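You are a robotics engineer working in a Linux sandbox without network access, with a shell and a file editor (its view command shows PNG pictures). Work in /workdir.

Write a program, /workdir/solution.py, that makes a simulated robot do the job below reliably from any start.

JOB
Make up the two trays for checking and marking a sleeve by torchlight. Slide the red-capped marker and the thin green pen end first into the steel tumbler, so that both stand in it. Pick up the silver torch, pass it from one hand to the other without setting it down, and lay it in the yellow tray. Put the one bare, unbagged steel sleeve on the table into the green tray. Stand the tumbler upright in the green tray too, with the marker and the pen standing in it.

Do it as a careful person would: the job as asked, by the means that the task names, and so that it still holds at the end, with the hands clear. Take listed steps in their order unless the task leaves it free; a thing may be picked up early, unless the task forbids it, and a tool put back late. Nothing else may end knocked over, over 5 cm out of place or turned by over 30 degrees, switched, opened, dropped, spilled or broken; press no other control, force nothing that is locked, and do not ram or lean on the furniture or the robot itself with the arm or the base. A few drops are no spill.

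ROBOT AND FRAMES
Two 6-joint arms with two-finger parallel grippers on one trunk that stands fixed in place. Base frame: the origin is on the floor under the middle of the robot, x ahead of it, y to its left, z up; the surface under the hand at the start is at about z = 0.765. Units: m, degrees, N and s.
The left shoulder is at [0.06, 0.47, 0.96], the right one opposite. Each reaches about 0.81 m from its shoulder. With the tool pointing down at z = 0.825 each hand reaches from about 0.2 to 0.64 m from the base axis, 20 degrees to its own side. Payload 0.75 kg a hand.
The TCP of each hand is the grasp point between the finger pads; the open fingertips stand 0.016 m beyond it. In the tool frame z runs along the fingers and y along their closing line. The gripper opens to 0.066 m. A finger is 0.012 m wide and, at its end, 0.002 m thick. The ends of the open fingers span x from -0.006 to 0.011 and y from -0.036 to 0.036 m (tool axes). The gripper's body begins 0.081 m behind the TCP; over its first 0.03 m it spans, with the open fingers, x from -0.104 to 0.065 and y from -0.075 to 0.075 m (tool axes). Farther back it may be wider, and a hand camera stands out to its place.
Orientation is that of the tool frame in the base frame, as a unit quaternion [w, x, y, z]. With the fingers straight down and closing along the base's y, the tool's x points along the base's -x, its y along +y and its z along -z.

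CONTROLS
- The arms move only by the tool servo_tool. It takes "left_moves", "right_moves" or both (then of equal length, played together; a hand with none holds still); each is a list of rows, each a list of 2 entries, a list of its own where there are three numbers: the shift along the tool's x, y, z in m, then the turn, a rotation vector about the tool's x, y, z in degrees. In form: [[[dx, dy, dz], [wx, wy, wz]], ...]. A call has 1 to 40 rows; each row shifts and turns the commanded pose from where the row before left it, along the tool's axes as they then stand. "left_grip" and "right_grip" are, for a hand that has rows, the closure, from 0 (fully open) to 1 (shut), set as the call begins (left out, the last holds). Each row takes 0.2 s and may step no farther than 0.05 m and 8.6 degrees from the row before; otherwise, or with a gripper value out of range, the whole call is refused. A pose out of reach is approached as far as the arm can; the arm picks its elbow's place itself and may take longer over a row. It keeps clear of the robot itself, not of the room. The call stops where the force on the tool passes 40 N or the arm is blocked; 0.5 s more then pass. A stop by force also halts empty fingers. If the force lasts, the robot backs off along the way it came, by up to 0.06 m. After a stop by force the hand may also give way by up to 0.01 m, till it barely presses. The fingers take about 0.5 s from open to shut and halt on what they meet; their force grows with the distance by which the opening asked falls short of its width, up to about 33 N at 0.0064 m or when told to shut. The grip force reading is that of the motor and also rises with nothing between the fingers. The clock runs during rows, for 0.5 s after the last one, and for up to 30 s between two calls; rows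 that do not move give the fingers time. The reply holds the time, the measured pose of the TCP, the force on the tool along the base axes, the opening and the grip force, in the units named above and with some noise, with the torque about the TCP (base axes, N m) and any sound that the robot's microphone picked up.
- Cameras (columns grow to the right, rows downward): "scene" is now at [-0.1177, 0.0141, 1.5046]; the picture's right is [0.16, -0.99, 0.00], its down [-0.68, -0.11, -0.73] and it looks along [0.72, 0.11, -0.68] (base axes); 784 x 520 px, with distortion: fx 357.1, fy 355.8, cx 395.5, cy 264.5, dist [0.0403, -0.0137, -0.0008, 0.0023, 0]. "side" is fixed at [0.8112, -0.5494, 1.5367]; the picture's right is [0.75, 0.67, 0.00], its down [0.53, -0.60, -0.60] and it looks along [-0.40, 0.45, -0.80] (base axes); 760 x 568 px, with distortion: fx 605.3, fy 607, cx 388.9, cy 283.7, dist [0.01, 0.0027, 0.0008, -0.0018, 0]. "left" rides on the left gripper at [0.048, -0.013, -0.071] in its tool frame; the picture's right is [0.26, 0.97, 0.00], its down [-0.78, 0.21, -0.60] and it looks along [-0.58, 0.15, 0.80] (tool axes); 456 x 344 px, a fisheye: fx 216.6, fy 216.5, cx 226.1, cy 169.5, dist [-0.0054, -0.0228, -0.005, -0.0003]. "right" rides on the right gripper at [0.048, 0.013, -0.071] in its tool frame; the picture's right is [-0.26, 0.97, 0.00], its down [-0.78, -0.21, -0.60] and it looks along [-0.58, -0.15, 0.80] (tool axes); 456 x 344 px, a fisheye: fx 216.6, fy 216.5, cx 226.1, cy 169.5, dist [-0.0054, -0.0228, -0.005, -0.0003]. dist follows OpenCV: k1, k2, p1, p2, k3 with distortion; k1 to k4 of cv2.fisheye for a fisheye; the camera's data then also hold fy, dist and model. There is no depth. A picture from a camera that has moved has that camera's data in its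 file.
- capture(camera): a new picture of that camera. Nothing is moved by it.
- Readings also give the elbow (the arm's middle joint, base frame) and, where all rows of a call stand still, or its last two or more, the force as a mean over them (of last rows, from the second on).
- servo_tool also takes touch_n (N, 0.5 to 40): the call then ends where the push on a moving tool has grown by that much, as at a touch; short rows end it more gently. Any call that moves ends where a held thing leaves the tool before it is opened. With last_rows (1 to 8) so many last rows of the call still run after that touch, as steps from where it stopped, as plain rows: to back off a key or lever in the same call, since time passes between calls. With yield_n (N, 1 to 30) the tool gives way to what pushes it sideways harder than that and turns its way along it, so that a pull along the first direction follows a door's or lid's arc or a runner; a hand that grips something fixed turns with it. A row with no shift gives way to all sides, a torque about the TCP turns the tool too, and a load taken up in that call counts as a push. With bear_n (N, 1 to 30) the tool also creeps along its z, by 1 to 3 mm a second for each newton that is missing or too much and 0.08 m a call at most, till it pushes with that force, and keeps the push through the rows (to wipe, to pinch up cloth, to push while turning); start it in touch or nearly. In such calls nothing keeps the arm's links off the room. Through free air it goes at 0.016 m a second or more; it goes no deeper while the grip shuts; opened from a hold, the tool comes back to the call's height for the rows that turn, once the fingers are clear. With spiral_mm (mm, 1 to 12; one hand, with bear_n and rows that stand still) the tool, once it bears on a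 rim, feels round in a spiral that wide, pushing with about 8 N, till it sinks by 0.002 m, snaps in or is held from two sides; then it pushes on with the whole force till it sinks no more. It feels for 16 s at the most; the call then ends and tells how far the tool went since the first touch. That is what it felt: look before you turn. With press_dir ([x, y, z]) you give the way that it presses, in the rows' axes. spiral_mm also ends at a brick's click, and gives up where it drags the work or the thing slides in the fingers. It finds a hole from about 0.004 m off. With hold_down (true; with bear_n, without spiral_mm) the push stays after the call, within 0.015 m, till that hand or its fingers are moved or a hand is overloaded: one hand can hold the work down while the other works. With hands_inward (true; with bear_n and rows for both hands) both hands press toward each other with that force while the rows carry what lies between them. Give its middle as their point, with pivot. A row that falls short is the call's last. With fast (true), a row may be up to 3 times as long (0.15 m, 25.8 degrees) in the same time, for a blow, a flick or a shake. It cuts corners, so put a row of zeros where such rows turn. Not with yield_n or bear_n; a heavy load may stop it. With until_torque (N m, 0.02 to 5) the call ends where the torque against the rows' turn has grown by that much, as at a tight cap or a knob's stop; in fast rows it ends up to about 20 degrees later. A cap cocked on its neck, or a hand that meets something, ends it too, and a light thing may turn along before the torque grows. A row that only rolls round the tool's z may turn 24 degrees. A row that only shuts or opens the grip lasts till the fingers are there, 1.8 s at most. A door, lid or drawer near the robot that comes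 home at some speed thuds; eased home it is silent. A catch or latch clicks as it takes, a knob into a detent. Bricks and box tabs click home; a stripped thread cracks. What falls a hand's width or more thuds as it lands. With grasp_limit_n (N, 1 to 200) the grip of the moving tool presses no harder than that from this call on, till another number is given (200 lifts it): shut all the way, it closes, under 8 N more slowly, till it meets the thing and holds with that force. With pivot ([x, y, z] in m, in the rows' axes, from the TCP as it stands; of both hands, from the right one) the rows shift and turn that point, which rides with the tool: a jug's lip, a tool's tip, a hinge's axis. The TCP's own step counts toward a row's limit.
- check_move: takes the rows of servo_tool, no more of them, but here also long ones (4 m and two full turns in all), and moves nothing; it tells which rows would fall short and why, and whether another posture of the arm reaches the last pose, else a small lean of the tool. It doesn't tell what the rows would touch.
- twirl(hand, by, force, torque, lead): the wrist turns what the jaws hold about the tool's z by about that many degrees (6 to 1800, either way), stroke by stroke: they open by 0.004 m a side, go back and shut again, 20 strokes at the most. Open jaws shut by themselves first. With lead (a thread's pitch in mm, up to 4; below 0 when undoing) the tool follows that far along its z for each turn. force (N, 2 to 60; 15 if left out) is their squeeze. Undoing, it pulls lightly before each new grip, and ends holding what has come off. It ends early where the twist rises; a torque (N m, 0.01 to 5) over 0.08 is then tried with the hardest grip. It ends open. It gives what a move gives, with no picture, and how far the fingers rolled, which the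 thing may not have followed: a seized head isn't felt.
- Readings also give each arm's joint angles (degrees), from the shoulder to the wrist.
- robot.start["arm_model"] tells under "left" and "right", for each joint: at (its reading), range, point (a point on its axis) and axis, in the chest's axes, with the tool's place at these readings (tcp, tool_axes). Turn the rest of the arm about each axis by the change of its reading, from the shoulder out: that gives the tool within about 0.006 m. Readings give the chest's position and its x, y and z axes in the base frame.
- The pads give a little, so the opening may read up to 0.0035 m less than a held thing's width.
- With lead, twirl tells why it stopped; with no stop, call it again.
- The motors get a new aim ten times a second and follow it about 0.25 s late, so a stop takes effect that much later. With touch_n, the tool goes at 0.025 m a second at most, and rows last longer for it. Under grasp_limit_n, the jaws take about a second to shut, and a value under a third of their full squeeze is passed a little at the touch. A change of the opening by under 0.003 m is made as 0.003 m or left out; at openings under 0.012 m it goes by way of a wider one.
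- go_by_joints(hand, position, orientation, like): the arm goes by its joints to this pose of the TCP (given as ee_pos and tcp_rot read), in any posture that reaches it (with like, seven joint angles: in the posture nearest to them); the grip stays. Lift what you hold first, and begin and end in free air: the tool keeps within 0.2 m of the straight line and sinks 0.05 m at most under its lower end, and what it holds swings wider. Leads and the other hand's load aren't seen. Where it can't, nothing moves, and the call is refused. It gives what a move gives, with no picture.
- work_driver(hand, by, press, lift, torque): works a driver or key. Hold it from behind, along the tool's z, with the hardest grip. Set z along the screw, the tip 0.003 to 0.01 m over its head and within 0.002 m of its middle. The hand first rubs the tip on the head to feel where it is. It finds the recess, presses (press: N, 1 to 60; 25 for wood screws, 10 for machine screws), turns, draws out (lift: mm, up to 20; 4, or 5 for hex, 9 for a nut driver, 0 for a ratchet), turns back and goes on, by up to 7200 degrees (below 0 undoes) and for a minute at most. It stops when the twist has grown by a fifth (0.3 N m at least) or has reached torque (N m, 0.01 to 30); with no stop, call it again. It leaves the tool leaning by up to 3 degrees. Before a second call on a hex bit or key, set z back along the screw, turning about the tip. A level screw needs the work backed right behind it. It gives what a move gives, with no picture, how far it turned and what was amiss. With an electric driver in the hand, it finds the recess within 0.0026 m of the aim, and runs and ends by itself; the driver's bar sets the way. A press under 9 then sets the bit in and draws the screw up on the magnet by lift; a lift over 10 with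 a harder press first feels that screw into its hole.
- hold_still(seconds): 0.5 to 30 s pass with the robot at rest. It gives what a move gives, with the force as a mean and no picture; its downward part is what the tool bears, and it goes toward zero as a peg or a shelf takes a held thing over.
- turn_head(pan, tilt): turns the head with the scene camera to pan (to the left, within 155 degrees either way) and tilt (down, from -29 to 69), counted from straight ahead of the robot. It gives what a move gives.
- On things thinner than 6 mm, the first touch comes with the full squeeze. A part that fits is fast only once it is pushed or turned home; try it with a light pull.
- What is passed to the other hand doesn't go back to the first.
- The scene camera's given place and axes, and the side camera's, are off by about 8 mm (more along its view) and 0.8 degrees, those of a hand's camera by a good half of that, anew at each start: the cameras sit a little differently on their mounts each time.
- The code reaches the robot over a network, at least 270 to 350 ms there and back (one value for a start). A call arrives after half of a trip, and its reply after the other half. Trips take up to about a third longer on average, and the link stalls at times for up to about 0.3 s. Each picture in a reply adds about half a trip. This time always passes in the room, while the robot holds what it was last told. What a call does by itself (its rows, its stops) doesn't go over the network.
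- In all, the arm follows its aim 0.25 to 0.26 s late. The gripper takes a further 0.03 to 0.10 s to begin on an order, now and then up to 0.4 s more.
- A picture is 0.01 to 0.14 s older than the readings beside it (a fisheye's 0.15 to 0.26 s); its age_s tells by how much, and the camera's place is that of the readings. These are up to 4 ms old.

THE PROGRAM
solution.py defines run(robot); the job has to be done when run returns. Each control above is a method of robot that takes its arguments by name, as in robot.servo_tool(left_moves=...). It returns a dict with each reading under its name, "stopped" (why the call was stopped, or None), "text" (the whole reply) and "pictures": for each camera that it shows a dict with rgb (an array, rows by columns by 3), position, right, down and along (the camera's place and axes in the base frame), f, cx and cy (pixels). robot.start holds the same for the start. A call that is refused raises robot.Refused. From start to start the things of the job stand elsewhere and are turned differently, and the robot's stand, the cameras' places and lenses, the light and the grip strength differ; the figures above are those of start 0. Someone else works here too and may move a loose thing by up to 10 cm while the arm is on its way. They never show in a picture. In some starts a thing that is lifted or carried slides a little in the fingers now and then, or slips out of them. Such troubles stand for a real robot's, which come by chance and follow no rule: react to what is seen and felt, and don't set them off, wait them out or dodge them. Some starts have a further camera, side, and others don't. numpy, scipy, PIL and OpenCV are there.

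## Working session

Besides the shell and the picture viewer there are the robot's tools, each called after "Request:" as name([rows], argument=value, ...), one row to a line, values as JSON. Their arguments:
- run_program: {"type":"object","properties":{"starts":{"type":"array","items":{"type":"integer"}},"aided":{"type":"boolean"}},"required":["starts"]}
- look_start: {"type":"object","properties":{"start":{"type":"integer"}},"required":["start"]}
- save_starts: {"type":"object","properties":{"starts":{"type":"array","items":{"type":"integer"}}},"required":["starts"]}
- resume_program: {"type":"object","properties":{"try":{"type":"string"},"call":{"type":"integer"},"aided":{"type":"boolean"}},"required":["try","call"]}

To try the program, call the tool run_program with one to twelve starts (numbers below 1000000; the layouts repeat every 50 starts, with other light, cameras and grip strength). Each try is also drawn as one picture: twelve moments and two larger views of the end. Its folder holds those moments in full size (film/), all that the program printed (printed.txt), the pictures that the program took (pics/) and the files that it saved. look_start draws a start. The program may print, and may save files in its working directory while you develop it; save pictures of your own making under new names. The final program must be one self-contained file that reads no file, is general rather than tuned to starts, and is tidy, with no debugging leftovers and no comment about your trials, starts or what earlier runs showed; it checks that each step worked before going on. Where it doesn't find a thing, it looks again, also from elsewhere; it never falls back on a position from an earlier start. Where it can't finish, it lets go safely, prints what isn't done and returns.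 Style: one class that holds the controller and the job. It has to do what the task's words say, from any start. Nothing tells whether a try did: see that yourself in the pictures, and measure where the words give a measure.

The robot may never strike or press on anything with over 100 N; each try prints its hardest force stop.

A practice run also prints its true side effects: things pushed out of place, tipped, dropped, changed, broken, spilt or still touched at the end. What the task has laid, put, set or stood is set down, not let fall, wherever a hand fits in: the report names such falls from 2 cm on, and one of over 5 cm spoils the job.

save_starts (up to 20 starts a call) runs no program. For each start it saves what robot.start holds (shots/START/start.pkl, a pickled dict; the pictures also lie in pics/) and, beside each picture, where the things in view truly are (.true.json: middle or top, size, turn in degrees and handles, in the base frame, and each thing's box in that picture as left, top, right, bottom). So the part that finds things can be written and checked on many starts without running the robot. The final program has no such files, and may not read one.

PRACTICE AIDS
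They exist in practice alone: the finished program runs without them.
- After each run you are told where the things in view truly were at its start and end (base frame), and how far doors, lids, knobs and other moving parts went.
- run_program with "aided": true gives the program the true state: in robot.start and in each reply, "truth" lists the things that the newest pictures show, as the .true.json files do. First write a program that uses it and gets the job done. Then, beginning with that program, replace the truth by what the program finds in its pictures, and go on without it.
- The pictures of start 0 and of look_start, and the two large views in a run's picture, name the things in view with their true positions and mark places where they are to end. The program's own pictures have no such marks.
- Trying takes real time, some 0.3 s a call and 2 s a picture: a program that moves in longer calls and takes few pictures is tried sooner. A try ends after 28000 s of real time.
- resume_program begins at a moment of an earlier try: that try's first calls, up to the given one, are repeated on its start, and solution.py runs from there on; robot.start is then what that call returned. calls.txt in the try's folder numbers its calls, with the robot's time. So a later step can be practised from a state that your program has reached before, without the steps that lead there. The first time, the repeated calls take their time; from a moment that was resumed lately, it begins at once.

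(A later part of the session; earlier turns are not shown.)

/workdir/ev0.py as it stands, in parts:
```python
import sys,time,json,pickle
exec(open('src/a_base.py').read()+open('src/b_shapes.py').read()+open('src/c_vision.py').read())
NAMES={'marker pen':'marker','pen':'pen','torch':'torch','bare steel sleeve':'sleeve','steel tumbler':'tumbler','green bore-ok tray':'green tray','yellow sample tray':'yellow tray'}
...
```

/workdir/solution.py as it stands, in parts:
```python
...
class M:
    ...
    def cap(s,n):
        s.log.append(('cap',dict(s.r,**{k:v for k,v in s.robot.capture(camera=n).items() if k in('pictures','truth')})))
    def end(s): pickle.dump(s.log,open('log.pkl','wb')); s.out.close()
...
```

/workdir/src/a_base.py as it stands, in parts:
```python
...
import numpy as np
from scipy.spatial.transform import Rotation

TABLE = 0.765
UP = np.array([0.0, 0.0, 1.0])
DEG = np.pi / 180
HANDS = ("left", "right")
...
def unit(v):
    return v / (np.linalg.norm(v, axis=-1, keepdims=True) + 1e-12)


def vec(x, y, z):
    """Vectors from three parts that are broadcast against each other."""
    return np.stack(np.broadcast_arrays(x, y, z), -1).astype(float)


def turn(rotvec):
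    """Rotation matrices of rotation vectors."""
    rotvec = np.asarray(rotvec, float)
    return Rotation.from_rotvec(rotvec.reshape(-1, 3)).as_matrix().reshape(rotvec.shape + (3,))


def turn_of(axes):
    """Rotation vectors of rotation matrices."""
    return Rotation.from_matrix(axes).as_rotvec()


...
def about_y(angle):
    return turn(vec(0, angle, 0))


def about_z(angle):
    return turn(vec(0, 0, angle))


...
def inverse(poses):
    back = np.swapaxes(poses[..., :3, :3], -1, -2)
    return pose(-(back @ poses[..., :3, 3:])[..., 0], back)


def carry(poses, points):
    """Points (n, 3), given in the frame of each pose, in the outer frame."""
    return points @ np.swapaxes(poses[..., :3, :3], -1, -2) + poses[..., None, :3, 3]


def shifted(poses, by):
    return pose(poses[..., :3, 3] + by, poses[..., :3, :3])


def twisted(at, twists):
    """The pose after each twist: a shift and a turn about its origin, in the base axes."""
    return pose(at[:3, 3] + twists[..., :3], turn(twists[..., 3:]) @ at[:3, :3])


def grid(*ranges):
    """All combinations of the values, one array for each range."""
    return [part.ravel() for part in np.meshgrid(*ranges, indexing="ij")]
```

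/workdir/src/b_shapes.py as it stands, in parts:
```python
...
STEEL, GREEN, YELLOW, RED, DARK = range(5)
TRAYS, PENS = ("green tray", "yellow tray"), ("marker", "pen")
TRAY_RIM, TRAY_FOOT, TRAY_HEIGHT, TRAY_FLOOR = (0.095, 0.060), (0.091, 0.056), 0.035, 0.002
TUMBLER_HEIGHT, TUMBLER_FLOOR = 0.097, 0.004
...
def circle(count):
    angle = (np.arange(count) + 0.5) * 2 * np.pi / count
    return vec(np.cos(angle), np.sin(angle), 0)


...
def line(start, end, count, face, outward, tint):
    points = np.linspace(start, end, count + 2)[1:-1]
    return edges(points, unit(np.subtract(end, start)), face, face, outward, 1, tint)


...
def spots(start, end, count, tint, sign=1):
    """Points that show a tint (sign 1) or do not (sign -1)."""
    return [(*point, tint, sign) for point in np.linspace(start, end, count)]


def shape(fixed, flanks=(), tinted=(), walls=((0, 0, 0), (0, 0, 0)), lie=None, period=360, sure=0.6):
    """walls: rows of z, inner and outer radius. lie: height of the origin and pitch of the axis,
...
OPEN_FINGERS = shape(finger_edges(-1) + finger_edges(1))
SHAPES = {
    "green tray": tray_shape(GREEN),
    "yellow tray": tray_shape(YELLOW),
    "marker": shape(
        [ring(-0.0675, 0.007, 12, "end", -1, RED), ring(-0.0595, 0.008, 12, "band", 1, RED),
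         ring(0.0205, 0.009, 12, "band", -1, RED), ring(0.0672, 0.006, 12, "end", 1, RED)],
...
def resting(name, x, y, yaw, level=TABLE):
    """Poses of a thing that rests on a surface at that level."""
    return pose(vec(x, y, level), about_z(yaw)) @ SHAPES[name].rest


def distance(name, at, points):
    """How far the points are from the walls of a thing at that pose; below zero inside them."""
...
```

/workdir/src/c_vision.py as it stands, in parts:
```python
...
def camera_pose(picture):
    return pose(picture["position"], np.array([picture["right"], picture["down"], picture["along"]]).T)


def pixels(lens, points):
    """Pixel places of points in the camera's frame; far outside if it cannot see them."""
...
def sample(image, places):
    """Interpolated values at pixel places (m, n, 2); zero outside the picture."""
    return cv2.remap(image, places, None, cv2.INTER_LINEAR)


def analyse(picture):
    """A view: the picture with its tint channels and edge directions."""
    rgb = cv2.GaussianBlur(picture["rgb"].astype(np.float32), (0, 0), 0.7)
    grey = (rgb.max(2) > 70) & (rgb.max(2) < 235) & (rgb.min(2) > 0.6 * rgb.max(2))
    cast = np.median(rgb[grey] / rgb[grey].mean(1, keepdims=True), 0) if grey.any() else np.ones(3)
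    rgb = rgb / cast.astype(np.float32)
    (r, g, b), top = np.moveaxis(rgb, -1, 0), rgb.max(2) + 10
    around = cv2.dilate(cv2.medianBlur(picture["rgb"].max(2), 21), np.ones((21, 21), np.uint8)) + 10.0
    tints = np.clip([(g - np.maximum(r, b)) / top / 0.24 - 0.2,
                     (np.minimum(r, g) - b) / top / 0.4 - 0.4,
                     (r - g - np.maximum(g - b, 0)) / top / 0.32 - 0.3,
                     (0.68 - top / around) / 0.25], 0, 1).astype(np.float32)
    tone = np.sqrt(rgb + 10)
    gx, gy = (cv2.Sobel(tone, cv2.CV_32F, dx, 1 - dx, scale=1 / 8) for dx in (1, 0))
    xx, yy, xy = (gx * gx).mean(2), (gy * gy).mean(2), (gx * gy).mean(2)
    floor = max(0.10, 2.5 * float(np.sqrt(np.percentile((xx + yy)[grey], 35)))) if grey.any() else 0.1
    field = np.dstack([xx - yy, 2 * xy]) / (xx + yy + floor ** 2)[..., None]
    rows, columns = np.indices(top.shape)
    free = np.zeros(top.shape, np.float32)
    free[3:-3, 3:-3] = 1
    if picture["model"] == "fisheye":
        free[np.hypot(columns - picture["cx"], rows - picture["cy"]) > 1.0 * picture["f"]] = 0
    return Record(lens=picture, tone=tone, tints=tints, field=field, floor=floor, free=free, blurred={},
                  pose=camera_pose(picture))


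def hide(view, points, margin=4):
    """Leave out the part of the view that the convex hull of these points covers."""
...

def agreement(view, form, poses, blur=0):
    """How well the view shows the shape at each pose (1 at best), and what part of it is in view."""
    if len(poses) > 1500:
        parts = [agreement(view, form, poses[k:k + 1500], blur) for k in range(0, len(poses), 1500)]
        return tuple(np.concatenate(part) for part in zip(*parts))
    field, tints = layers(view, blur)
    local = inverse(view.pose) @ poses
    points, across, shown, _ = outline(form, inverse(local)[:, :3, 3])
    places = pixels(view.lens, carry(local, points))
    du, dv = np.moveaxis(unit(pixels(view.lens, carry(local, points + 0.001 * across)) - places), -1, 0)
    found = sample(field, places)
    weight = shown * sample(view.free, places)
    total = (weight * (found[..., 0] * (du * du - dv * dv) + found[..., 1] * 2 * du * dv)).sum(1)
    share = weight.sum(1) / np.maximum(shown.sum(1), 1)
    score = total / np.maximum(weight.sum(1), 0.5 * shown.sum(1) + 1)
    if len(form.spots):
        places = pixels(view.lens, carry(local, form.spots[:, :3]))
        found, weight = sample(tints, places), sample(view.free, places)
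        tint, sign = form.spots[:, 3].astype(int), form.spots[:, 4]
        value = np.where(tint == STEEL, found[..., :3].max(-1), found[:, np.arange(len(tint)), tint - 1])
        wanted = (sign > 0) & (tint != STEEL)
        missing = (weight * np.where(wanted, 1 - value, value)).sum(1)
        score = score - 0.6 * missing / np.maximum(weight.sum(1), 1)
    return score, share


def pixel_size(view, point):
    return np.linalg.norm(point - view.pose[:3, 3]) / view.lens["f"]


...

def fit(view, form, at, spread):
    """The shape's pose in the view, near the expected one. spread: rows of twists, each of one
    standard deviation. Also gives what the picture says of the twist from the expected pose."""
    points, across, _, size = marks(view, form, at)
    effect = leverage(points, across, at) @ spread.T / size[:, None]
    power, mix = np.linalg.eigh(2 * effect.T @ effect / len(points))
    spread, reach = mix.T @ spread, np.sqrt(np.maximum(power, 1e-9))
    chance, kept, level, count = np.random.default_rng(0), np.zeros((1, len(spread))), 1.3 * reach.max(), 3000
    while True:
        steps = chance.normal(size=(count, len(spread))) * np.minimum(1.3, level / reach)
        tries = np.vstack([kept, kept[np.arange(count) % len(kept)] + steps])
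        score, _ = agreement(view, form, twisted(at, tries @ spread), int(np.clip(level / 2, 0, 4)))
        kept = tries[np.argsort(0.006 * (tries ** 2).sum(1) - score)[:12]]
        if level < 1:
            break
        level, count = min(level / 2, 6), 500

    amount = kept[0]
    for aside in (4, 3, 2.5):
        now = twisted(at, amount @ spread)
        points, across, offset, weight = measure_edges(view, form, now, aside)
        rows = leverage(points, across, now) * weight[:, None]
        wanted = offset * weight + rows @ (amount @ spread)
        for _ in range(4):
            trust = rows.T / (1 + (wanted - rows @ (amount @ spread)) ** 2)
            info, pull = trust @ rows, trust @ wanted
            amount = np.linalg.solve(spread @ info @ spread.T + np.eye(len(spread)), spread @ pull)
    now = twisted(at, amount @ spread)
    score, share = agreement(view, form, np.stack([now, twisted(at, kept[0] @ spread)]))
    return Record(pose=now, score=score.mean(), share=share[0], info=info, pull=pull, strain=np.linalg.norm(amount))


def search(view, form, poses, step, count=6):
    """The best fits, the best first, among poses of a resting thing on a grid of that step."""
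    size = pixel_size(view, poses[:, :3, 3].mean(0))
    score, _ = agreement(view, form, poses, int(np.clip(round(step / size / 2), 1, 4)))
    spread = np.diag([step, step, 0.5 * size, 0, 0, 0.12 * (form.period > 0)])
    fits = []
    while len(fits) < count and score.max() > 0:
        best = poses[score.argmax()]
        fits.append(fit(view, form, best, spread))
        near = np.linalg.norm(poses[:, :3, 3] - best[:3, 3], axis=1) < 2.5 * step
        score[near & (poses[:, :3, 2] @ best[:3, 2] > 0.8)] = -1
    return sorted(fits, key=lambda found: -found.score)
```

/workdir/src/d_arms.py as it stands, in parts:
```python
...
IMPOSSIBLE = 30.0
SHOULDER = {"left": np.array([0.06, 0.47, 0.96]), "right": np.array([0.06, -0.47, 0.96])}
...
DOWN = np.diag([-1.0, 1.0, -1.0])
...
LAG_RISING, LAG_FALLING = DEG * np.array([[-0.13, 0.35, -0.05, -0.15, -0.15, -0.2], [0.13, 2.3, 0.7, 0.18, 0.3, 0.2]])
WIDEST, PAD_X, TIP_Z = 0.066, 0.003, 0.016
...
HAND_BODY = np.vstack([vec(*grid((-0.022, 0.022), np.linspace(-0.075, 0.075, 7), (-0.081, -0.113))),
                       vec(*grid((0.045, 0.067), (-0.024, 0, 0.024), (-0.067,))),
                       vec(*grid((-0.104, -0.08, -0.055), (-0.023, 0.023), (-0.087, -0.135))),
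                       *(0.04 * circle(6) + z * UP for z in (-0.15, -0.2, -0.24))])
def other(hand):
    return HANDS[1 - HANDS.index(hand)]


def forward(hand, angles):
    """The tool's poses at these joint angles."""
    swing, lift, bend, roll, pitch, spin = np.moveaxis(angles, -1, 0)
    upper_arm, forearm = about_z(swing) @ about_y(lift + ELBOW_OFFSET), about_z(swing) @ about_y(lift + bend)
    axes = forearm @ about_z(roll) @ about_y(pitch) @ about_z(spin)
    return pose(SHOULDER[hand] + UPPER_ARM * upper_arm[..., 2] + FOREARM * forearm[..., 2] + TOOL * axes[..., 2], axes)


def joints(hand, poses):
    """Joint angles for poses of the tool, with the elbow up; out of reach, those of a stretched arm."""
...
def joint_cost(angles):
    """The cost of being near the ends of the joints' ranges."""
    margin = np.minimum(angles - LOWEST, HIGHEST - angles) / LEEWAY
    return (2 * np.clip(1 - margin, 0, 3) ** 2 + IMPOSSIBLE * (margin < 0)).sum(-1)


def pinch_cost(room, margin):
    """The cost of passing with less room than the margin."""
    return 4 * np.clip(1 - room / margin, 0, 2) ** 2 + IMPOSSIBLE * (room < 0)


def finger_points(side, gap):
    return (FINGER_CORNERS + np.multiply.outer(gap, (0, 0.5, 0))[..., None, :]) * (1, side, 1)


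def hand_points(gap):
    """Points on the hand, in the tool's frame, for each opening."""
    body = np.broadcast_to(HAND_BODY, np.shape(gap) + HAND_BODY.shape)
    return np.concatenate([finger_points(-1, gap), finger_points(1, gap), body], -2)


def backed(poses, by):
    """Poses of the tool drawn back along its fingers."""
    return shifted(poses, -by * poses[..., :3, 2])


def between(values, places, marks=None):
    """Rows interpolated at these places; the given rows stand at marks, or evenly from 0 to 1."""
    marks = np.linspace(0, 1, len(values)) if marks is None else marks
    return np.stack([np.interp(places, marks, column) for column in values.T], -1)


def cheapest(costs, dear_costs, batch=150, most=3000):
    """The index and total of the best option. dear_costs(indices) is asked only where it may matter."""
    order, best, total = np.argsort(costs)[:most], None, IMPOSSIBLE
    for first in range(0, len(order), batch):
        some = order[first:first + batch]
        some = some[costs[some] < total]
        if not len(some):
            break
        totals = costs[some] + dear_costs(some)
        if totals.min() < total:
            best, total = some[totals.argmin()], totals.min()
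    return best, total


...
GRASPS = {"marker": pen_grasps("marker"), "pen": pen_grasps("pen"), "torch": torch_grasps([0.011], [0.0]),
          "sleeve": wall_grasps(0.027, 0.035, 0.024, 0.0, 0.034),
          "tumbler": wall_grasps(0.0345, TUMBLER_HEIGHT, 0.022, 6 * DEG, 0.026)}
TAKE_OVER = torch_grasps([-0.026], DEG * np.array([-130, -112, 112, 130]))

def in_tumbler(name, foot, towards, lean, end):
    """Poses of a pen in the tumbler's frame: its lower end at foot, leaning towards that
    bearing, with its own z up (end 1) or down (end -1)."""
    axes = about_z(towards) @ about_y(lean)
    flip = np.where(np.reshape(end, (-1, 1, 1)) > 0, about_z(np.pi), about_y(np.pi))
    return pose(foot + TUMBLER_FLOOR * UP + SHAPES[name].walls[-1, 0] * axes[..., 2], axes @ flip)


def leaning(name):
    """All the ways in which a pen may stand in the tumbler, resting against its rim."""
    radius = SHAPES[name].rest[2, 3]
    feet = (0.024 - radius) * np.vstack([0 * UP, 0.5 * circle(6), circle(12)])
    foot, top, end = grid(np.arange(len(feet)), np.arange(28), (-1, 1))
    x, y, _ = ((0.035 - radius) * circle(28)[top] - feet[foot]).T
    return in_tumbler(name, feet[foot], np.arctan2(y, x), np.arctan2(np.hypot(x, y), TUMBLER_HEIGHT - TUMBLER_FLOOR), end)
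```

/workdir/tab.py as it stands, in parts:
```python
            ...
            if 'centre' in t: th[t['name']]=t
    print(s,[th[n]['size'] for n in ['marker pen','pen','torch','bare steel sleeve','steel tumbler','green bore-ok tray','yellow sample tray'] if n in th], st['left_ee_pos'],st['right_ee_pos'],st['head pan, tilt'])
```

```bash
cd /workdir; cat > src/e_job.py <<'E'


# --------------------------------------------------------------------- job

GOALS = {"marker": "tumbler", "pen": "tumbler", "torch": "yellow tray", "sleeve": "green tray", "tumbler": "green tray"}
MIDDLE = "middle of the table"
ATTEMPTS = 6
PARKED = {hand: pose(SHOULDER[hand] + (0.22, 0, 0.10), DOWN) for hand in HANDS}
HEAD_VIEWS = ((0, 48), (-25, 52), (25, 52))
WORK_X, WORK_Y, STORE_X = (0.27, 0.76), (-0.8, 0.8), 0.67
# Standard deviations of twists: the errors of a camera's place, and how a hand's error wanders.
HEAD_ERROR = np.r_[0.008, 0.008, 0.008, [1.0 * DEG] * 3]
HAND_ERROR = np.r_[0.004, 0.004, 0.004, [3.0 * DEG] * 3]
HAND_DRIFT = np.r_[0.004, 0.004, 0.004, [1.0 * DEG] * 3]
MOUNT_ERROR = np.r_[0.0045, 0.0035, 0.0045, [0.4 * DEG] * 3]
MODEL_ERROR = np.r_[0.001, 0.001, 0.001, [1.2 * DEG] * 3]


class Setback(Exception):
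    """A move or a step did not work; it may on another go."""


class Job:
    """The controller of both arms, what it knows of the table, and the steps of the job."""

    def __init__(self, robot):
        self.robot, self.reading = robot, robot.start
        self.lag = {hand: (LAG_RISING + LAG_FALLING) / 2 for hand in HANDS}
        self.mount, self.last_view, self.last_posture = {}, {}, {}
        # The filter's state: an error twist for each camera, then x, y and yaw of each thing.
        sizes = {"scene": 6, "left": 6, "right": 6, **dict.fromkeys(SHAPES, 3)}
        self.part = {name: np.arange(end - sizes[name], end) for name, end in zip(sizes, np.cumsum(list(sizes.values())))}
        self.state = np.zeros(sum(sizes.values()))
        self.cov = np.diag(np.r_[HEAD_ERROR, HAND_ERROR, HAND_ERROR, np.ones(3 * len(SHAPES))] ** 2)
        self.resting = set()    # things whose place on the table or in a tray is known
        self.held = {}          # thing: its hand, its pose in the tool's frame, the opening that frees it
        self.standing = {}      # pen: its pose in the tumbler's frame
        self.torch_taker = None

    # ------------------------------------------------------- what is where

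    def read_pose(self, hand):
        w, *xyz = self.reading[f"{hand}_tcp_rot"]
        return pose(self.reading[f"{hand}_ee_pos"], Rotation.from_quat([*xyz, w]).as_matrix())

    def tool(self, hand):
        """The tool's true pose, as far as its error is known."""
        return twisted(self.read_pose(hand), self.state[self.part[hand]])

    def angles(self, hand, poses):
        """The joint angles that truly bring the tool to these poses."""
        return joints(hand, twisted(poses, -self.state[self.part[hand]]))

    def opening(self, hand):
        return self.reading[f"{hand}_grip_width"]

    def load(self, hand):
        return next((name for name, hold in self.held.items() if hold.hand == hand), None)

    def known(self):
        return [name for name in SHAPES if name in self.resting or name in self.held or name in self.standing]

    def tray_under(self, point):
        return next((tray for tray in TRAYS if tray in self.resting
                     and (abs(carry(inverse(self.pose_of(tray)), point[None])[0, :2]) < TRAY_FOOT).all()), None)

    def pose_of(self, name):
        if name in self.held:
            return self.tool(self.held[name].hand) @ self.held[name].pose
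        if name in self.standing:
            return self.pose_of("tumbler") @ self.standing[name]
        x, y, yaw = self.state[self.part[name]]
        raised = name not in TRAYS and self.tray_under(vec(x, y, TABLE)) is not None
        return resting(name, x, y, yaw, TABLE + TRAY_FLOOR * raised)

    def skin(self, name):
        """Points on a thing and on all that stands in it, in its own frame."""
        contents = [carry(at, SHAPES[pen].skin) for pen, at in self.standing.items() if name == "tumbler"]
        return np.vstack([SHAPES[name].skin, *contents])

    def note_resting(self, name, at, doubt):
        """Start a thing's place afresh, within doubt metres of that pose."""
        part, flat = self.part[name], at @ inverse(SHAPES[name].rest)
        heading = flat[:2, 0] if name not in PENS + ("torch",) else at[:2, 2]
        self.state[part] = *at[:2, 3], np.arctan2(heading[1], heading[0])
        self.cov[part], self.cov[:, part] = 0, 0
        self.cov[part, part] = np.array([doubt, doubt, 10 * doubt]) ** 2
        self.resting.add(name)

    def is_done(self, name):
        if name in PENS:
            return name in self.standing
        if name not in self.resting or GOALS[name] not in self.resting:
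            return False
        skin = carry(inverse(self.pose_of(GOALS[name])) @ self.pose_of(name), SHAPES[name].skin)
        low = skin[skin[:, 2] < TRAY_HEIGHT]
        return bool((abs(low[:, :2]) < TRAY_RIM).all()) and (name != "torch" or self.torch_taker is not None)

    # ------------------------------------------------------------- looking

    def calibrate(self, hand):
        """Find how the hand's camera sits on its mount from where it sees the open fingers."""
        picture = self.robot.start["pictures"][hand]
        view = analyse(picture)
        view.pose = inverse(self.read_pose(hand)) @ view.pose
        fingers = fit(view, OPEN_FINGERS, np.eye(4), np.diag(MOUNT_ERROR))
        self.mount[hand] = inverse(fingers.pose) @ view.pose if fingers.score > 0.6 else view.pose

    def drift(self, hand):
        """A hand's error changes with its posture: forget as much of it as the arm has moved."""
        posture, part = joints(hand, self.read_pose(hand)), self.part[hand]
        moved = np.linalg.norm((posture - self.last_posture.get(hand, posture)) * (1, 1, 1, 0.5, 0.5, 0.3))
        kept = np.exp(-0.02 - moved / 1.5)
        self.state[part[:3]] *= kept
        self.cov[part[:3]] *= kept
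        self.cov[:, part[:3]] *= kept
        self.cov[part, part] += (1 - kept ** 2) * HAND_DRIFT ** 2
        self.last_posture[hand] = posture

    def aim(self, view):
        """Give the view its camera's pose, as far as the errors are known."""
        if view.camera in HANDS:
            view.pivot = self.tool(view.camera)
            view.pose = view.pivot @ self.mount[view.camera]
        else:
            view.pivot = view.pose = twisted(camera_pose(view.lens), self.state[self.part["scene"]])

    def uncover(self, view, name):
        """Mark the part of the view in which neither hands nor nearer things hide this thing."""
        def away(thing):
            return np.linalg.norm(carry(self.pose_of(thing), SHAPES[thing].skin).mean(0) - view.pose[:3, 3])

        view.free = view.clear.copy()
        for thing in self.known():
            if thing != name and thing not in TRAYS and thing not in self.standing:
                if name not in self.known() or away(thing) < away(name) + 0.1 * (name in TRAYS):
                    hide(view, carry(self.pose_of(thing), SHAPES[thing].skin))

    def take_view(self, camera):
        view = analyse(self.robot.capture(camera=camera)["pictures"][camera])
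        view.camera = camera
        if camera in HANDS:
            self.drift(camera)
        self.aim(view)
        for hand in HANDS:
            for side, sections in itertools.product((-1, 1), (np.s_[:32], np.s_[28:])):
                hide(view, carry(self.tool(hand), finger_points(side, self.opening(hand))[sections]))
            if hand != camera:
                hide(view, carry(self.tool(hand), HAND_BODY))
        view.clear = view.free
        self.last_view[camera] = view
        return view

    def sight_resting(self, view, name):
        """Fit a thing near its known place, and let the filter learn from it."""
        at, form = self.pose_of(name), SHAPES[name]
        link = np.zeros((6, len(self.state)))
        link[:, self.part[view.camera]] = -np.eye(6)
        link[:3, self.part[view.camera][3:]] = np.cross(np.eye(3), at[:3, 3] - view.pivot[:3, 3])
        link[[0, 1, 5], self.part[name]] = 1
        depth = 0.012 * (at[:3, 3] - view.pose[:3, 3])
        doubt = link @ self.cov @ link.T + np.diag(MODEL_ERROR ** 2)
        doubt[:3, :3] += np.outer(depth, depth)
        found = fit(view, form, at, np.linalg.cholesky(doubt).T)
        if found.score < form.sure or found.strain > 4.5:
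            return False
        gain = self.cov @ link.T @ np.linalg.inv(np.eye(6) + found.info @ doubt)
        self.state += gain @ found.pull
        self.cov -= gain @ found.info @ link @ self.cov
        self.cov = (self.cov + self.cov.T) / 2
        self.aim(view)
        return True

    def discover(self, view, name):
        """Search all of the table that the view shows well. Things beyond STORE_X are stock."""
        form, step = SHAPES[name], 0.008 + 0.004 * (name in TRAYS)
        x, y = grid(np.arange(WORK_X[0], STORE_X if name == "sleeve" else WORK_X[1], step), np.arange(*WORK_Y, step))
        local = carry(inverse(view.pose), vec(x, y, TABLE + 0.01))
        near = np.linalg.norm(local, axis=1) < (0.42 if view.camera in HANDS else 1.3)
        near &= promising(view, form, pixels(view.lens, local), 0.1 / pixel_size(view, vec(x, y, TABLE)[near].mean(0)))
        if not near.any():
            return False
        place, yaw = grid(np.flatnonzero(near), np.arange(0, form.period or 1, 12) * DEG)
        fits = [found for found in search(view, form, resting(name, x[place], y[place], yaw), step)
                if found.share > 0.55 and found.score > form.sure + 0.05]
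        if fits:
            self.standing.pop(name, None)
            self.note_resting(name, fits[0].pose, 0.02)
        return bool(fits) and self.sight_resting(view, name)

    def sight_held(self, view, name):
        """Fit a thing in the fingers, where it may have slid or swung."""
        hold, at = self.held[name], self.pose_of(name)
        tool = self.tool(hold.hand)
        sizes = (0.005, 0.001, 0.004, 0.015, 0.08, 0.015) if hold.hand == view.camera else (0.007,) * 3 + (0.05,) * 3
        spread = np.kron(np.eye(2), tool[:3, :3].T) * np.reshape(sizes, (6, 1))
        spread[:, :3] += np.cross(spread[:, 3:], at[:3, 3] - tool[:3, 3])
        found = fit(view, SHAPES[name], at, spread, partial=True)
        if found.score < SHAPES[name].sure:
            return False
        hold.pose = inverse(tool) @ found.pose
        return True

    def sight_standing(self, view, name):
        """Fit a pen in the tumbler, by what shows of it above the rim and through the mouth."""
        tumbler, form = self.pose_of("tumbler"), SHAPES[name]
        mouth = Record(lens=view.lens, pose=view.pose, free=np.ones_like(view.free))
        hide(mouth, carry(tumbler, 0.034 * circle(24) + TUMBLER_HEIGHT * UP), 0)
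        view.free = view.clear.copy()
        hide(view, carry(tumbler, SHAPES["tumbler"].skin), 0)
        view.free = np.maximum(view.free, view.clear * (1 - mouth.free))
        poses = tumbler @ leaning(name)
        best = poses[agreement(view, form, poses, 3, partial=True)[0].argmax()]
        found = fit(view, form, best, np.diag([0.003, 0.003, 0.002, 0.04, 0.04, 0.0]), partial=True)
        if found.score < form.sure:
            return False
        self.standing[name] = inverse(tumbler) @ found.pose
        return True

    def look(self, camera, wanted=None):
        """Take a picture and better the places of all that it shows. Gives the names of what is seen."""
        view, seen = self.take_view(camera), set()
        for name in self.held:
            self.uncover(view, name)
            if (self.held[name].hand == camera or name == wanted) and self.sight_held(view, name):
                seen.add(name)
        if wanted in self.resting:
            self.cov[self.part[wanted], self.part[wanted]] += np.array([0.003, 0.003, 0.03]) ** 2
        missing = []
        for name in SHAPES:
            if name not in self.held and name not in self.standing:
                self.uncover(view, name)
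                share = self.share(view, name) if name in self.resting else 0
                if share > 0.35 and self.sight_resting(view, name):
                    seen.add(name)
                elif share > 0.8 or name == wanted or name not in self.resting:
                    missing.append(name)
        for name in missing:
            self.uncover(view, name)
            if self.discover(view, name):
                seen.add(name)
        if "tumbler" in seen:
            seen.update(name for name in list(self.standing) if self.sight_standing(view, name))
        return seen

    def share(self, view, name):
        at = self.pose_of(name)
        if view.camera in HANDS and np.linalg.norm(at[:3, 3] - view.pose[:3, 3]) > 0.42:
            return 0
        return agreement(view, SHAPES[name], at[None])[1][0]

    def inspect(self, hand, name, near):
        """Look at a thing from a pose that is shifted from near no more than a good view needs."""
        steps = np.arange(-3, 4) * 0.04
        shifts = vec(*grid(steps, steps, (0, 0.04, 0.08)))
        poses, at = shifted(near, shifts), self.pose_of(name)
        view = self.last_view[hand]
        blank = Record(lens=view.lens, pose=self.mount[hand], free=lens_mask(view.lens))
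        for side in (-1, 1):
            hide(blank, finger_points(side, self.opening(hand)), 8)
        if self.load(hand):
            hide(blank, carry(self.held[self.load(hand)].pose, SHAPES[self.load(hand)].skin), 8)
        places = pixels(view.lens, carry(inverse(poses @ self.mount[hand]) @ at, self.skin(name)))
        hidden = 1 - sample(blank.free, places).mean(1)
        costs = 8 * np.linalg.norm(shifts, axis=1) + 6 * hidden + 0.3 * joint_cost(self.angles(hand, poses))
        costs[self.reach_cost(hand, poses[:, None]) > IMPOSSIBLE] = IMPOSSIBLE
        best, _ = cheapest(costs, lambda some: self.passing_cost(hand, poses[some]), 40)
        if best is None:
            raise Setback(f"the {hand} hand finds no place to look at the {name} from")
        self.travel(hand, poses[best])
        return self.look(hand, name)

    def locate(self, names):
        """Find these things afresh: with the head, turning it if need be, then with the hands."""
        self.resting.difference_update(names)
        for hand in HANDS:
            self.park(hand)
        for pan, tilt in HEAD_VIEWS:
            if np.abs(np.subtract(self.reading["head pan, tilt"], (pan, tilt))).max() > 1:
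                self.reading = self.robot.turn_head(pan=pan, tilt=tilt)
                self.cov[self.part["scene"], self.part["scene"]] += (HEAD_ERROR / 2) ** 2
            self.look("scene")
            if self.resting.issuperset(names):
                return
        for hand, swing in itertools.product(HANDS, (55, 25, -5)):
            self.park(other(hand))
            axes = about_z(swing * DEG * (1 if hand == "right" else -1))
            self.travel(hand, pose(SHOULDER[hand] + axes @ (0.38, 0, 0.05), axes @ DOWN))
            self.look(hand)
            if self.resting.issuperset(names):
                return
        raise Setback("cannot find the " + " or the ".join(name for name in names if name not in self.resting))

    # -------------------------------------------------------------- moving

    def room(self, hand, points, skip):
        """The least distance from each set of points to the other hand and to the things not skipped."""
        room = np.full(points.shape[:-1], 0.05)
        low, high = points.reshape(-1, 3).min(0) - 0.16, points.reshape(-1, 3).max(0) + 0.16
        for name in self.known():
            at = self.pose_of(name)
            if name not in skip and not (name in self.standing and "tumbler" in skip) \
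                    and (low < at[:3, 3]).all() and (at[:3, 3] < high).all():
                room = np.minimum(room, distance(name, at, points) + 0.004 * (name in self.standing))
        partner = self.tool(other(hand))
        if (low - 0.1 < partner[:3, 3]).all() and (partner[:3, 3] < high + 0.1).all():
            tree = cKDTree(carry(partner, hand_points(self.opening(other(hand)))))
            room = np.minimum(room, tree.query(points, distance_upper_bound=0.06)[0] - 0.005)
        return room.min(-1)

    def hand_room(self, hand, poses, gap, skip=()):
        """The room around the hand at these poses; its fingertips may touch the table."""
        local = hand_points(gap)
        points = carry(poses, local)
        height = points[..., 2] - TABLE + np.maximum(0.013 - 0.6 * (TIP_Z - local[..., 2]), 0)
        return np.minimum(self.room(hand, points, skip), height.min(-1))

    def passing_cost(self, hand, poses):
        """The cost of bringing the hand, as it is and with its load, through these poses."""
        name = self.load(hand)
        room = self.hand_room(hand, poses, self.opening(hand), [name])
        if name:
            points = carry(poses @ self.held[name].pose, self.skin(name))
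            room = np.minimum.reduce([room, self.room(hand, points, [name]), points[..., 2].min(-1) - TABLE])
        return pinch_cost(room, 0.03)

    def reach_cost(self, hand, stations):
        """The cost for the arm of passing each row of tool poses in turn."""
        angles = self.angles(hand, stations)
        return joint_cost(angles).max(-1) + 2 * (np.diff(angles, axis=-2)[..., 3:] ** 2).sum((-1, -2))

    def command(self, hand, rows, gap=None):
        grip = {} if gap is None else {f"{hand}_grip": float(np.clip(1 - gap / WIDEST, 0, 1))}
        for first in range(0, len(rows), 40):
            self.reading = self.robot.servo_tool(**{f"{hand}_moves": rows[first:first + 40]}, **grip)
            if self.reading["stopped"]:
                self.lag[hand] = (LAG_RISING + LAG_FALLING) / 2
                raise Setback(f"the {hand} hand was stopped: {self.reading['stopped']}")

    def set_grip(self, hand, gap):
        self.command(hand, [[[0, 0, 0], [0, 0, 0]]], gap)

    def follow(self, hand, via, pace, gap=None):
        """Move through these joint angles, easing in and out, by pace metres a row at most.
        Each joint's command leads it by its lag."""
        path = between(np.vstack([joints(hand, self.read_pose(hand)), via]), np.linspace(0, 1, 300))
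        aims = [path[0] - self.lag[hand]]
        for angles, step in zip(path[1:], np.diff(path, axis=0)):
            settled = np.where(step > 0, LAG_RISING, LAG_FALLING)
            self.lag[hand] = settled + (self.lag[hand] - settled) * np.exp(-abs(step) / (0.06 * DEG))
            aims.append(angles - self.lag[hand])
        shifts, turns = row_steps(forward(hand, np.array(aims)))
        rows = np.maximum(np.linalg.norm(shifts, axis=1) / pace, np.linalg.norm(turns, axis=1) / 7.5)
        marks = np.r_[0, np.cumsum(rows)]
        eased = marks[-1] * (1 - np.cos(np.linspace(0, np.pi, int(marks[-1] * np.pi / 2) + 3))) / 2
        self.command(hand, np.stack(row_steps(forward(hand, between(np.array(aims), eased, marks))), 1).tolist(), gap)

    def slide(self, hand, goal, pace=0.015, gap=None):
        """Move the tool to a pose along a straight line."""
        start = self.tool(hand)
        twist = np.r_[goal[:3, 3] - start[:3, 3], turn_of(goal[:3, :3] @ start[:3, :3].T)]
        via = self.angles(hand, twisted(start, np.linspace(0, 1, 11)[:, None] * twist))
        if np.abs(np.diff(via, axis=0)).max() > 25 * DEG:
            raise Setback(f"the {hand} wrist cannot follow the line")
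        self.follow(hand, via[1:], pace, gap)

    def travel(self, hand, goal, gap=None):
        """Move the tool to a pose through free air, rising no higher than it takes to keep clear."""
        ends = np.stack([self.tool(hand), goal])
        upward = UP + 0.3 * unit((SHOULDER[hand] - ends[:, :3, 3]) * (1, 1, 0))
        routes = []
        for top in (0, 0.86, 0.89, 0.92, 0.95, 0.98, 1.02, 1.06):
            raised = shifted(ends, np.maximum(top - ends[:, 2, 3], 0)[:, None] * upward)
            via = self.angles(hand, np.stack([ends[0], *raised, ends[1]]))
            path = between(via, np.r_[np.linspace(0, 1, 6), np.linspace(1, 2, 30), np.linspace(2, 3, 6)] / 3)
            poses = twisted(forward(hand, path), self.state[self.part[hand]])
            steps = np.linalg.norm(np.diff(poses[:, :3, 3], axis=0), axis=1) + 0.03 * abs(np.diff(path, axis=0)).max(1)
            cost = steps @ (1 + 4 * self.passing_cost(hand, poses[1:])) + 0.03 * joint_cost(via).sum()
            routes.append((cost, top, via))
        self.follow(hand, min(routes)[2][1:], 0.03 if self.load(hand) else 0.04, gap)

    def park(self, hand):
        if np.linalg.norm(self.tool(hand)[:3, 3] - PARKED[hand][:3, 3]) > 0.04:
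            self.travel(hand, PARKED[hand])

    def draw_in(self, hand):
        """Park from the start, before the table is known: in towards the shoulder first, then round."""
        start, parked = joints(hand, self.read_pose(hand)), joints(hand, PARKED[hand])
        self.follow(hand, [np.r_[start[0], parked[1:5], start[5]], parked], 0.04, WIDEST)

    # ------------------------------------------------------------ planning

    def targets(self, name, goal):
        """Poses in which a thing may be set down at a goal, their costs, and how high above it starts."""
        if goal == "tumbler":
            towards, lean, aside, end = grid(np.arange(24) * 15 * DEG, DEG * np.array([5, 11, 16]), (-1, 0, 1), (-1, 1))
            aside = aside * (0.016 - SHAPES[name].rest[2, 3]) * bool(self.standing)
            foot = (about_z(towards) @ vec(-0.04 * np.tan(lean), aside, 0)[..., None])[..., 0]
            poses = self.pose_of(goal) @ in_tumbler(name, foot, towards, lean, end)
            return Record(poses=poses, cost=0.2 * (end > 0), rise=0.11)
        if goal == MIDDLE:
            yaws = np.arange(12) * 30 * DEG
            x, y, yaw = grid(np.arange(0.37, 0.5, 0.03), np.arange(-0.15, 0.16, 0.03), yaws)
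            poses = resting(name, x, y, yaw)
            room = self.room("left", carry(poses, SHAPES[name].skin), [name])
            cost = 25 * (np.hypot(x - SHOULDER["left"][0], abs(y) + SHOULDER["left"][1]) - 0.56) + pinch_cost(room, 0.05)
            return Record(poses=poses, cost=cost, rise=0.055)
        if name == "torch":
            aside, yaw, roll = grid((-0.02, -0.01, 0, 0.01, 0.02), (0, np.pi), np.arange(48) * 7.5 * DEG)
            poses = resting(name, 0, aside, yaw, TRAY_FLOOR) @ pose(0 * UP, about_z(roll))
            return Record(poses=self.pose_of(goal) @ poses, cost=15 * abs(aside), rise=0.055)
        along, yaw = grid(np.array([-1, 1]) * (0.040 if name == "sleeve" else 0.043), np.arange(24) * 15 * DEG)
        cost = np.zeros(len(yaw))
        if name == "sleeve":
            far_end = carry(self.pose_of(goal), vec(-along, 0, 0))
            cost = 20 * np.maximum(np.min([np.linalg.norm((far_end - at)[:, :2], axis=1) for at in SHOULDER.values()], 0) - 0.55, 0)
        return Record(poses=self.pose_of(goal) @ resting(name, along, 0, yaw, TRAY_FLOOR), cost=cost, rise=0.055)

    def put_costs(self, hand, name, targets, grips):
        """The arm's cost for each grip (rows) at each target (columns), and the tool's poses there."""
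        tools = targets.poses @ grips[:, None]
        costs = np.full(tools.shape[:2], IMPOSSIBLE)
        upright = tools[..., 2, 2] < (-0.85 if name == "torch" else 0) + 0.15 * (name == "torch")
        ends = tools[upright]
        costs[upright] = self.reach_cost(hand, np.stack([shifted(ends, targets.rise * UP), ends, backed(ends, 0.07)], 1))
        return costs + targets.cost, tools

    def plan_put(self, hand, name, goal, grips, gaps, grip_costs):
        """The best way to set a thing down with one of these grips, or None."""
        targets = self.targets(name, goal)
        costs, tools = self.put_costs(hand, name, targets, grips)
        costs += grip_costs[:, None] + self.detour(hand, tools) * (self.load(hand) == name)

        def crowding(some):
            grip, target = np.unravel_index(some, costs.shape)
            ends, rises = tools[grip, target], targets.rise * np.array([0, 0.2, 0.5, 1])[:, None] * UP
            stations = np.stack([shifted(ends, rises[1]), ends, backed(ends, 0.02), backed(ends, 0.05)], 1)
            load = carry(shifted(targets.poses[target][:, None], rises), SHAPES[name].skin)
            return (pinch_cost(self.hand_room(hand, stations, gaps[grip][:, None], [name]).min(1), 0.012)
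                    + pinch_cost(self.room(hand, load, [name]).min(1) + 0.002, 0.012))

        best, cost = cheapest(costs.ravel(), crowding)
        if best is None:
            return None
        grip, target = np.unravel_index(best, costs.shape)
        return Record(hand=hand, cost=cost, grip=grip, end=tools[grip, target], rise=targets.rise)

    def detour(self, hand, poses):
        """A small cost for being far from the arm's present posture, so that plans stay put."""
        return 0.25 * np.abs(self.angles(hand, poses) - joints(hand, self.read_pose(hand))).sum(-1)

    def plan_pick(self, hand, name, goal):
        """The best grasp of a thing from which the hand can also set it down at the goal, or None."""
        grasps = TAKE_OVER if name in self.held else GRASPS[name]
        grips = grasps.poses
        if name in self.held:
            facing = inverse(self.held[name].pose)[:2, 2]
            grips = pose(0 * UP, about_z(np.arctan2(facing[1], facing[0]))) @ grips
        ends = self.pose_of(name) @ grips
        stations = np.stack([backed(ends, by) for by in (0.07, 0.03, 0.012, 0)] + [shifted(ends, 0.05 * UP)], 1)
        costs = grasps.cost + self.reach_cost(hand, stations) + self.detour(hand, ends)
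        some = np.flatnonzero(costs < IMPOSSIBLE)
        if len(some):
            costs[some] += pinch_cost(self.hand_room(hand, stations[some, :4], grasps.gap[some, None]).min(1), 0.012)
        some = np.argsort(costs)[:min(120, (costs < IMPOSSIBLE).sum())]
        if not len(some):
            return None
        put = self.plan_put(hand, name, goal, grips[some], grasps.gap[some], costs[some]) if goal \
            else Record(grip=0, cost=costs[some[0]])
        if put is None:
            return None
        best = some[put.grip]
        return Record(hand=hand, cost=put.cost, end=ends[best], grip=grips[best], gap=grasps.gap[best])

    def plan_carry(self, name, goal, hands=HANDS):
        """The best pick by any of these hands, or None."""
        plans = [self.plan_pick(hand, name, goal) for hand in hands]
        return min(filter(None, plans), key=lambda plan: plan.cost, default=None)

    def plan_pass(self, giver):
        """The tool's pose in which the giver best offers the torch: low, level and in the clear."""
        taker, hold = other(giver), self.held["torch"]
        facing = inverse(hold.pose)[:2, 2]
        own_roll = pose(0 * UP, about_z(np.arctan2(facing[1], facing[0])))
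        x, y, z, yaw, back, roll = grid((0.36, 0.40, 0.44, 0.48), np.arange(-3, 4) * 0.04, (0.84, 0.88, 0.92, 0.97),
                                        DEG * np.array([-25, 0, 25]), (0, np.pi), DEG * np.array([-65, -50, 50, 65]))
        poses = pose(vec(x, y, z), about_z(yaw + back) @ about_y(np.pi / 2) @ about_z(roll))
        offers = poses @ inverse(own_roll) @ inverse(hold.pose)
        costs = 12 * (z - 0.84) + self.reach_cost(giver, np.stack([offers, backed(offers, 0.07)], 1))
        some = np.flatnonzero(costs < IMPOSSIBLE)
        takes = poses[some, None] @ TAKE_OVER.poses
        later = self.put_costs(taker, "torch", self.targets("torch", GOALS["torch"]), TAKE_OVER.poses)[0].min(1)
        taking = self.reach_cost(taker, np.stack([backed(takes, 0.07), takes], 2)) + TAKE_OVER.cost + later
        taking[takes[..., 2, 2] > -0.2] = IMPOSSIBLE
        takes = takes[np.arange(len(some)), taking.argmin(1)]

        def crowding(few):
            stations = np.stack([takes[few], backed(takes[few], 0.07)], 1)
            return (pinch_cost(self.hand_room(taker, stations, WIDEST, ["torch"]).min(1), 0.03)
                    + self.passing_cost(giver, offers[some[few]])
                    + pinch_cost(self.hand_room(giver, backed(offers[some[few]], 0.06), WIDEST, ["torch"]), 0.02))

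        best, _ = cheapest(costs[some] + taking.min(1), crowding) if len(some) else (None, None)
        if best is None:
            raise Setback("there is no room to pass the torch")
        return offers[some[best]]

    # --------------------------------------------------------------- steps

    def approach(self, hand, name, goal):
        """Close in on a thing, looking and planning anew, till the hand is just before its grasp."""
        stand_off = 0.08 if name in self.held else 0.15
        for _ in range(6):
            plan = self.plan_pick(hand, name, goal)
            if plan is None:
                raise Setback(f"the {hand} hand finds no grasp of the {name}")
            before = backed(plan.end, 0.06)
            if stand_off < 0.06 and np.linalg.norm(self.tool(hand)[:3, 3] - before[:3, 3]) < 0.05 \
                    and np.linalg.norm(turn_of(self.tool(hand)[:3, :3].T @ before[:3, :3])) < 20 * DEG:
                return plan
            near = backed(plan.end, max(stand_off, 0.065))
            if name not in self.inspect(hand, name, near):
                if name not in self.held:
                    self.resting.discard(name)
                raise Setback(f"the {name} is not where it was")
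            stand_off = 0.065 if stand_off > 0.1 else 0
        raise Setback(f"the {hand} hand does not get settled before the {name}")

    def grasp(self, hand, name, goal):
        """Close the fingers on a thing. Gives the record of the hold."""
        if self.opening(hand) < WIDEST - 0.004:
            self.set_grip(hand, WIDEST)
        plan = self.approach(hand, name, goal)
        self.slide(hand, backed(plan.end, 0.035), 0.02, plan.gap)
        self.slide(hand, plan.end, 0.010)
        short = (plan.end[:3, 3] - self.tool(hand)[:3, 3]) @ plan.end[:3, 2]
        if short > 0.008:
            raise Setback(f"the {hand} hand met something before the {name}")
        self.set_grip(hand, 0)
        least, most = GRIP_WIDTHS[name]
        if not least <= self.opening(hand) <= most:
            raise Setback(f"the {hand} hand closed to {self.opening(hand):.3f} m on the {name}")
        return Record(hand=hand, pose=inverse(plan.grip), gap=plan.gap)

    def pick(self, hand, name, goal):
        self.park(other(hand))
        self.held[name] = self.grasp(hand, name, goal)
        self.resting.discard(name)
        self.slide(hand, shifted(self.tool(hand), 0.05 * UP))
        if name not in self.look(hand):
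            raise Setback(f"the {name} did not come up with the {hand} hand")

    def pass_torch(self):
        giver = self.held["torch"].hand
        taker = other(giver)
        self.travel(giver, self.plan_pass(giver))
        if "torch" not in self.look(giver):
            raise Setback(f"the torch is no longer in the {giver} hand")
        self.held["torch"] = self.grasp(taker, "torch", GOALS["torch"])
        self.torch_taker = taker
        self.set_grip(giver, WIDEST)
        self.slide(giver, backed(self.tool(giver), 0.07))
        self.park(giver)
        if "torch" not in self.look(taker):
            raise Setback(f"the torch did not stay in the {taker} hand")

    def put(self, name, goal):
        """Set the held thing down at the goal, let go, draw back and look whether it is there."""
        hold = self.held[name]
        hand = hold.hand

        def plan_now():
            plan = self.plan_put(hand, name, goal, inverse(hold.pose)[None], np.array([hold.gap]), np.zeros(1))
            if plan is None:
                raise Setback(f"the {hand} hand finds no way to set the {name} down")
            return plan, shifted(plan.end, plan.rise * UP)

        plan, above = plan_now()
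        for _ in range(3 * (goal != MIDDLE)):
            expected = self.pose_of(goal)
            seen = self.inspect(hand, goal, above)
            if not {name, goal} <= seen:
                raise Setback(f"the {hand} hand does not see the {goal if name in seen else name}")
            plan, above = plan_now()
            if np.linalg.norm((self.pose_of(goal) - expected)[:3, 3]) < 0.03:
                break
        self.travel(hand, above)
        self.slide(hand, shifted(plan.end, (plan.rise - 0.012) * UP), 0.01)
        self.slide(hand, shifted(plan.end, -0.002 * UP), 0.012)
        if self.tool(hand)[2, 3] - plan.end[2, 3] > 0.008:
            raise Setback(f"the {name} met something on its way down")
        self.release(name, goal)
        if goal != MIDDLE and name not in self.inspect(hand, "tumbler" if name in PENS else name, self.tool(hand)):
            raise Setback(f"the {name} is not seen in the {goal}")

    def release(self, name, goal):
        at, hold = self.pose_of(name), self.held.pop(name)
        if goal == "tumbler":
            self.standing[name] = inverse(self.pose_of(goal)) @ at
        else:
            self.note_resting(name, at, 0.005)
        self.set_grip(hold.hand, hold.gap)
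        self.slide(hold.hand, backed(self.tool(hold.hand), 0.07))
        self.set_grip(hold.hand, WIDEST)

    def advance(self, name):
        """Take the next step that brings a thing nearer to its goal."""
        goal = GOALS[name]
        lost = [thing for thing in (name, goal) if thing not in self.known()]
        if lost:
            self.locate(lost)
        if name == "torch" and self.torch_taker is None:
            if name not in self.held:
                giver = "left" if self.pose_of(goal)[1, 3] < self.pose_of("green tray")[1, 3] else "right"
                if not self.plan_pick(giver, name, None):
                    return self.relay(name)
                self.pick(giver, name, None)
            self.pass_torch()
        if name not in self.held:
            plan = self.plan_carry(name, goal, [self.torch_taker] if name == "torch" else HANDS)
            if plan is None:
                return self.relay(name)
            self.pick(plan.hand, name, goal)
        self.put(name, goal)

    def relay(self, name):
        """Move a thing to where both hands reach it."""
        plan = self.plan_carry(name, MIDDLE)
        if plan is None:
            raise Setback(f"neither hand can take the {name}")
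        self.pick(plan.hand, name, MIDDLE)
        self.put(name, MIDDLE)

    def recover(self):
        """After a setback: open empty hands, draw back, and check what the hands still hold."""
        for hand in HANDS:
            name = self.load(hand)
            if np.linalg.norm(self.tool(hand)[:3, 3] - PARKED[hand][:3, 3]) < 0.04 and not name:
                continue
            if name and name not in self.look(hand):
                del self.held[name]
                name = None
            if name:
                self.slide(hand, shifted(self.tool(hand), 0.04 * UP))
            else:
                self.set_grip(hand, max(self.opening(hand), 0.03))
                self.slide(hand, backed(self.tool(hand), 0.05))

    def deliver(self, name):
        for _ in range(ATTEMPTS):
            if self.is_done(name):
                return
            try:
                self.advance(name)
            except Setback as setback:
                print(f"Setback: {setback}.")
                self.recover()

    def run(self):
        for hand in HANDS:
            self.calibrate(hand)
            self.last_view[hand] = analyse(self.robot.start["pictures"][hand])
        for hand in HANDS:
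            self.draw_in(hand)
        self.locate(list(SHAPES))
        plans = [self.plan_carry(name, GOALS[name]) for name in PENS + ("tumbler",)]
        if not all(plans):
            self.relay("tumbler")
        for name in GOALS:
            self.deliver(name)
        for hand in HANDS:
            self.park(hand)
        print("Not done:", [name for name in GOALS if not self.is_done(name)])


def run(robot):
    Job(robot).run()
E
python3 - <<'E'
import os
os.chdir('/workdir')
s=open('src/a_base.py').read()
s=s.replace("from scipy.spatial.transform import Rotation","from scipy.spatial import cKDTree\nfrom scipy.spatial.transform import Rotation")
s=s.replace('''    """The pose after each twist: a shift and a turn about its origin, in the base axes."""
    return pose(at[:3, 3] + twists[..., :3], turn(twists[..., 3:]) @ at[:3, :3])''','''    """Poses after twists: each a shift and a turn about the pose's origin, in the base axes."""
    return pose(at[..., :3, 3] + twists[..., :3], turn(twists[..., 3:]) @ at[..., :3, :3])''')
open('src/a_base.py','w').write(s)
s=open('src/d_arms.py').read()
s=s.replace('''def cheapest(''','''def row_steps(poses):
    """The shifts and the turns (degrees) from each pose to the next, in its own axes."""
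    steps = inverse(poses[:-1]) @ poses[1:]
    return steps[:, :3, 3], turn_of(steps[:, :3, :3]) / DEG


def cheapest(''')
s=s.replace('''TAKE_OVER = ''','''GRIP_WIDTHS = {"marker": (0.011, 0.024), "pen": (0.003, 0.016), "torch": (0.022, 0.034),
               "sleeve": (0.0, 0.022), "tumbler": (0.0, 0.012)}
TAKE_OVER = ''')
open('src/d_arms.py','w').write(s)
s=open('src/c_vision.py').read()
s=s.replace('''    rows, columns = np.indices(top.shape)
    free = np.zeros(top.shape, np.float32)
    free[3:-3, 3:-3] = 1
    if picture["model"] == "fisheye":
        free[np.hypot(columns - picture["cx"], rows - picture["cy"]) > 1.0 * picture["f"]] = 0
    return Record(lens=picture, tone=tone, tints=tints, field=field, floor=floor, free=free, blurred={},
                  pose=camera_pose(picture))
''','''    return Record(lens=picture, tone=tone, tints=tints, field=field, floor=floor, free=lens_mask(picture),
                  blurred={}, pose=camera_pose(picture))
''')
s=s.replace('''def analyse(picture):''','''def lens_mask(picture):
    """One where the picture is usable, else zero."""
    free = np.zeros(picture["rgb"].shape[:2], np.float32)
    free[3:-3, 3:-3] = 1
    if picture["model"] == "fisheye":
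        rows, columns = np.indices(free.shape)
        free[np.hypot(columns - picture["cx"], rows - picture["cy"]) > picture["f"]] = 0
    return free


def analyse(picture):''')
s=s.replace('''def agreement(view, form, poses, blur=0):
    """How well the view shows the shape at each pose (1 at best), and what part of it is in view."""''','''def agreement(view, form, poses, blur=0, partial=False):
    """How well the view shows the shape at each pose (1 at best), and what part of it is in view.
    A full score takes half of the outline in view, or a quarter if partial."""''')
s=s.replace("poses[k:k + 1500], blur) for","poses[k:k + 1500], blur, partial) for")
s=s.replace("0.5 * shown.sum(1) + 1)","(0.25 if partial else 0.5) * shown.sum(1) + 1)")
s=s.replace("def fit(view, form, at, spread):","def fit(view, form, at, spread, partial=False):")
s=s.replace("int(np.clip(level / 2, 0, 4)))","int(np.clip(level / 2, 0, 4)), partial)")
s=s.replace("twisted(at, kept[0] @ spread)]))","twisted(at, kept[0] @ spread)]), 0, partial)")
s=s.replace('''def search(''','''def promising(view, form, places, reach):
    """Which pixel places are in view and have the shape's own colour within reach pixels."""
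    colours = np.intersect1d(form.spots[form.spots[:, 4] > 0, 3], (GREEN, YELLOW, RED)).astype(int)
    where = np.ones_like(view.free)
    for colour in colours:
        plain = (view.tints[colour - 1] * view.free < 0.3).astype(np.uint8)
        where *= cv2.distanceTransform(plain, cv2.DIST_L2, 3) < reach
    return sample(where * lens_mask(view.lens), places[None])[0] > 0.5


def search(''')
open('src/c_vision.py','w').write(s)
E
cat > build.sh <<'E'
#!/bin/bash
# build.sh [dev]
cd /workdir; cat src/a_base.py src/b_shapes.py src/c_vision.py src/d_arms.py src/e_job.py > sol.py
if [ "$1" = dev ]; then cat sol.py src/z_dev.py > solution.py; elif [ "$1" = final ]; then cp sol.py solution.py; fi
E
chmod +x build.sh; ./build.sh; python3 -c "import sol"; wc sol.py
```

```text
 1305  8265 67430 sol.py
```

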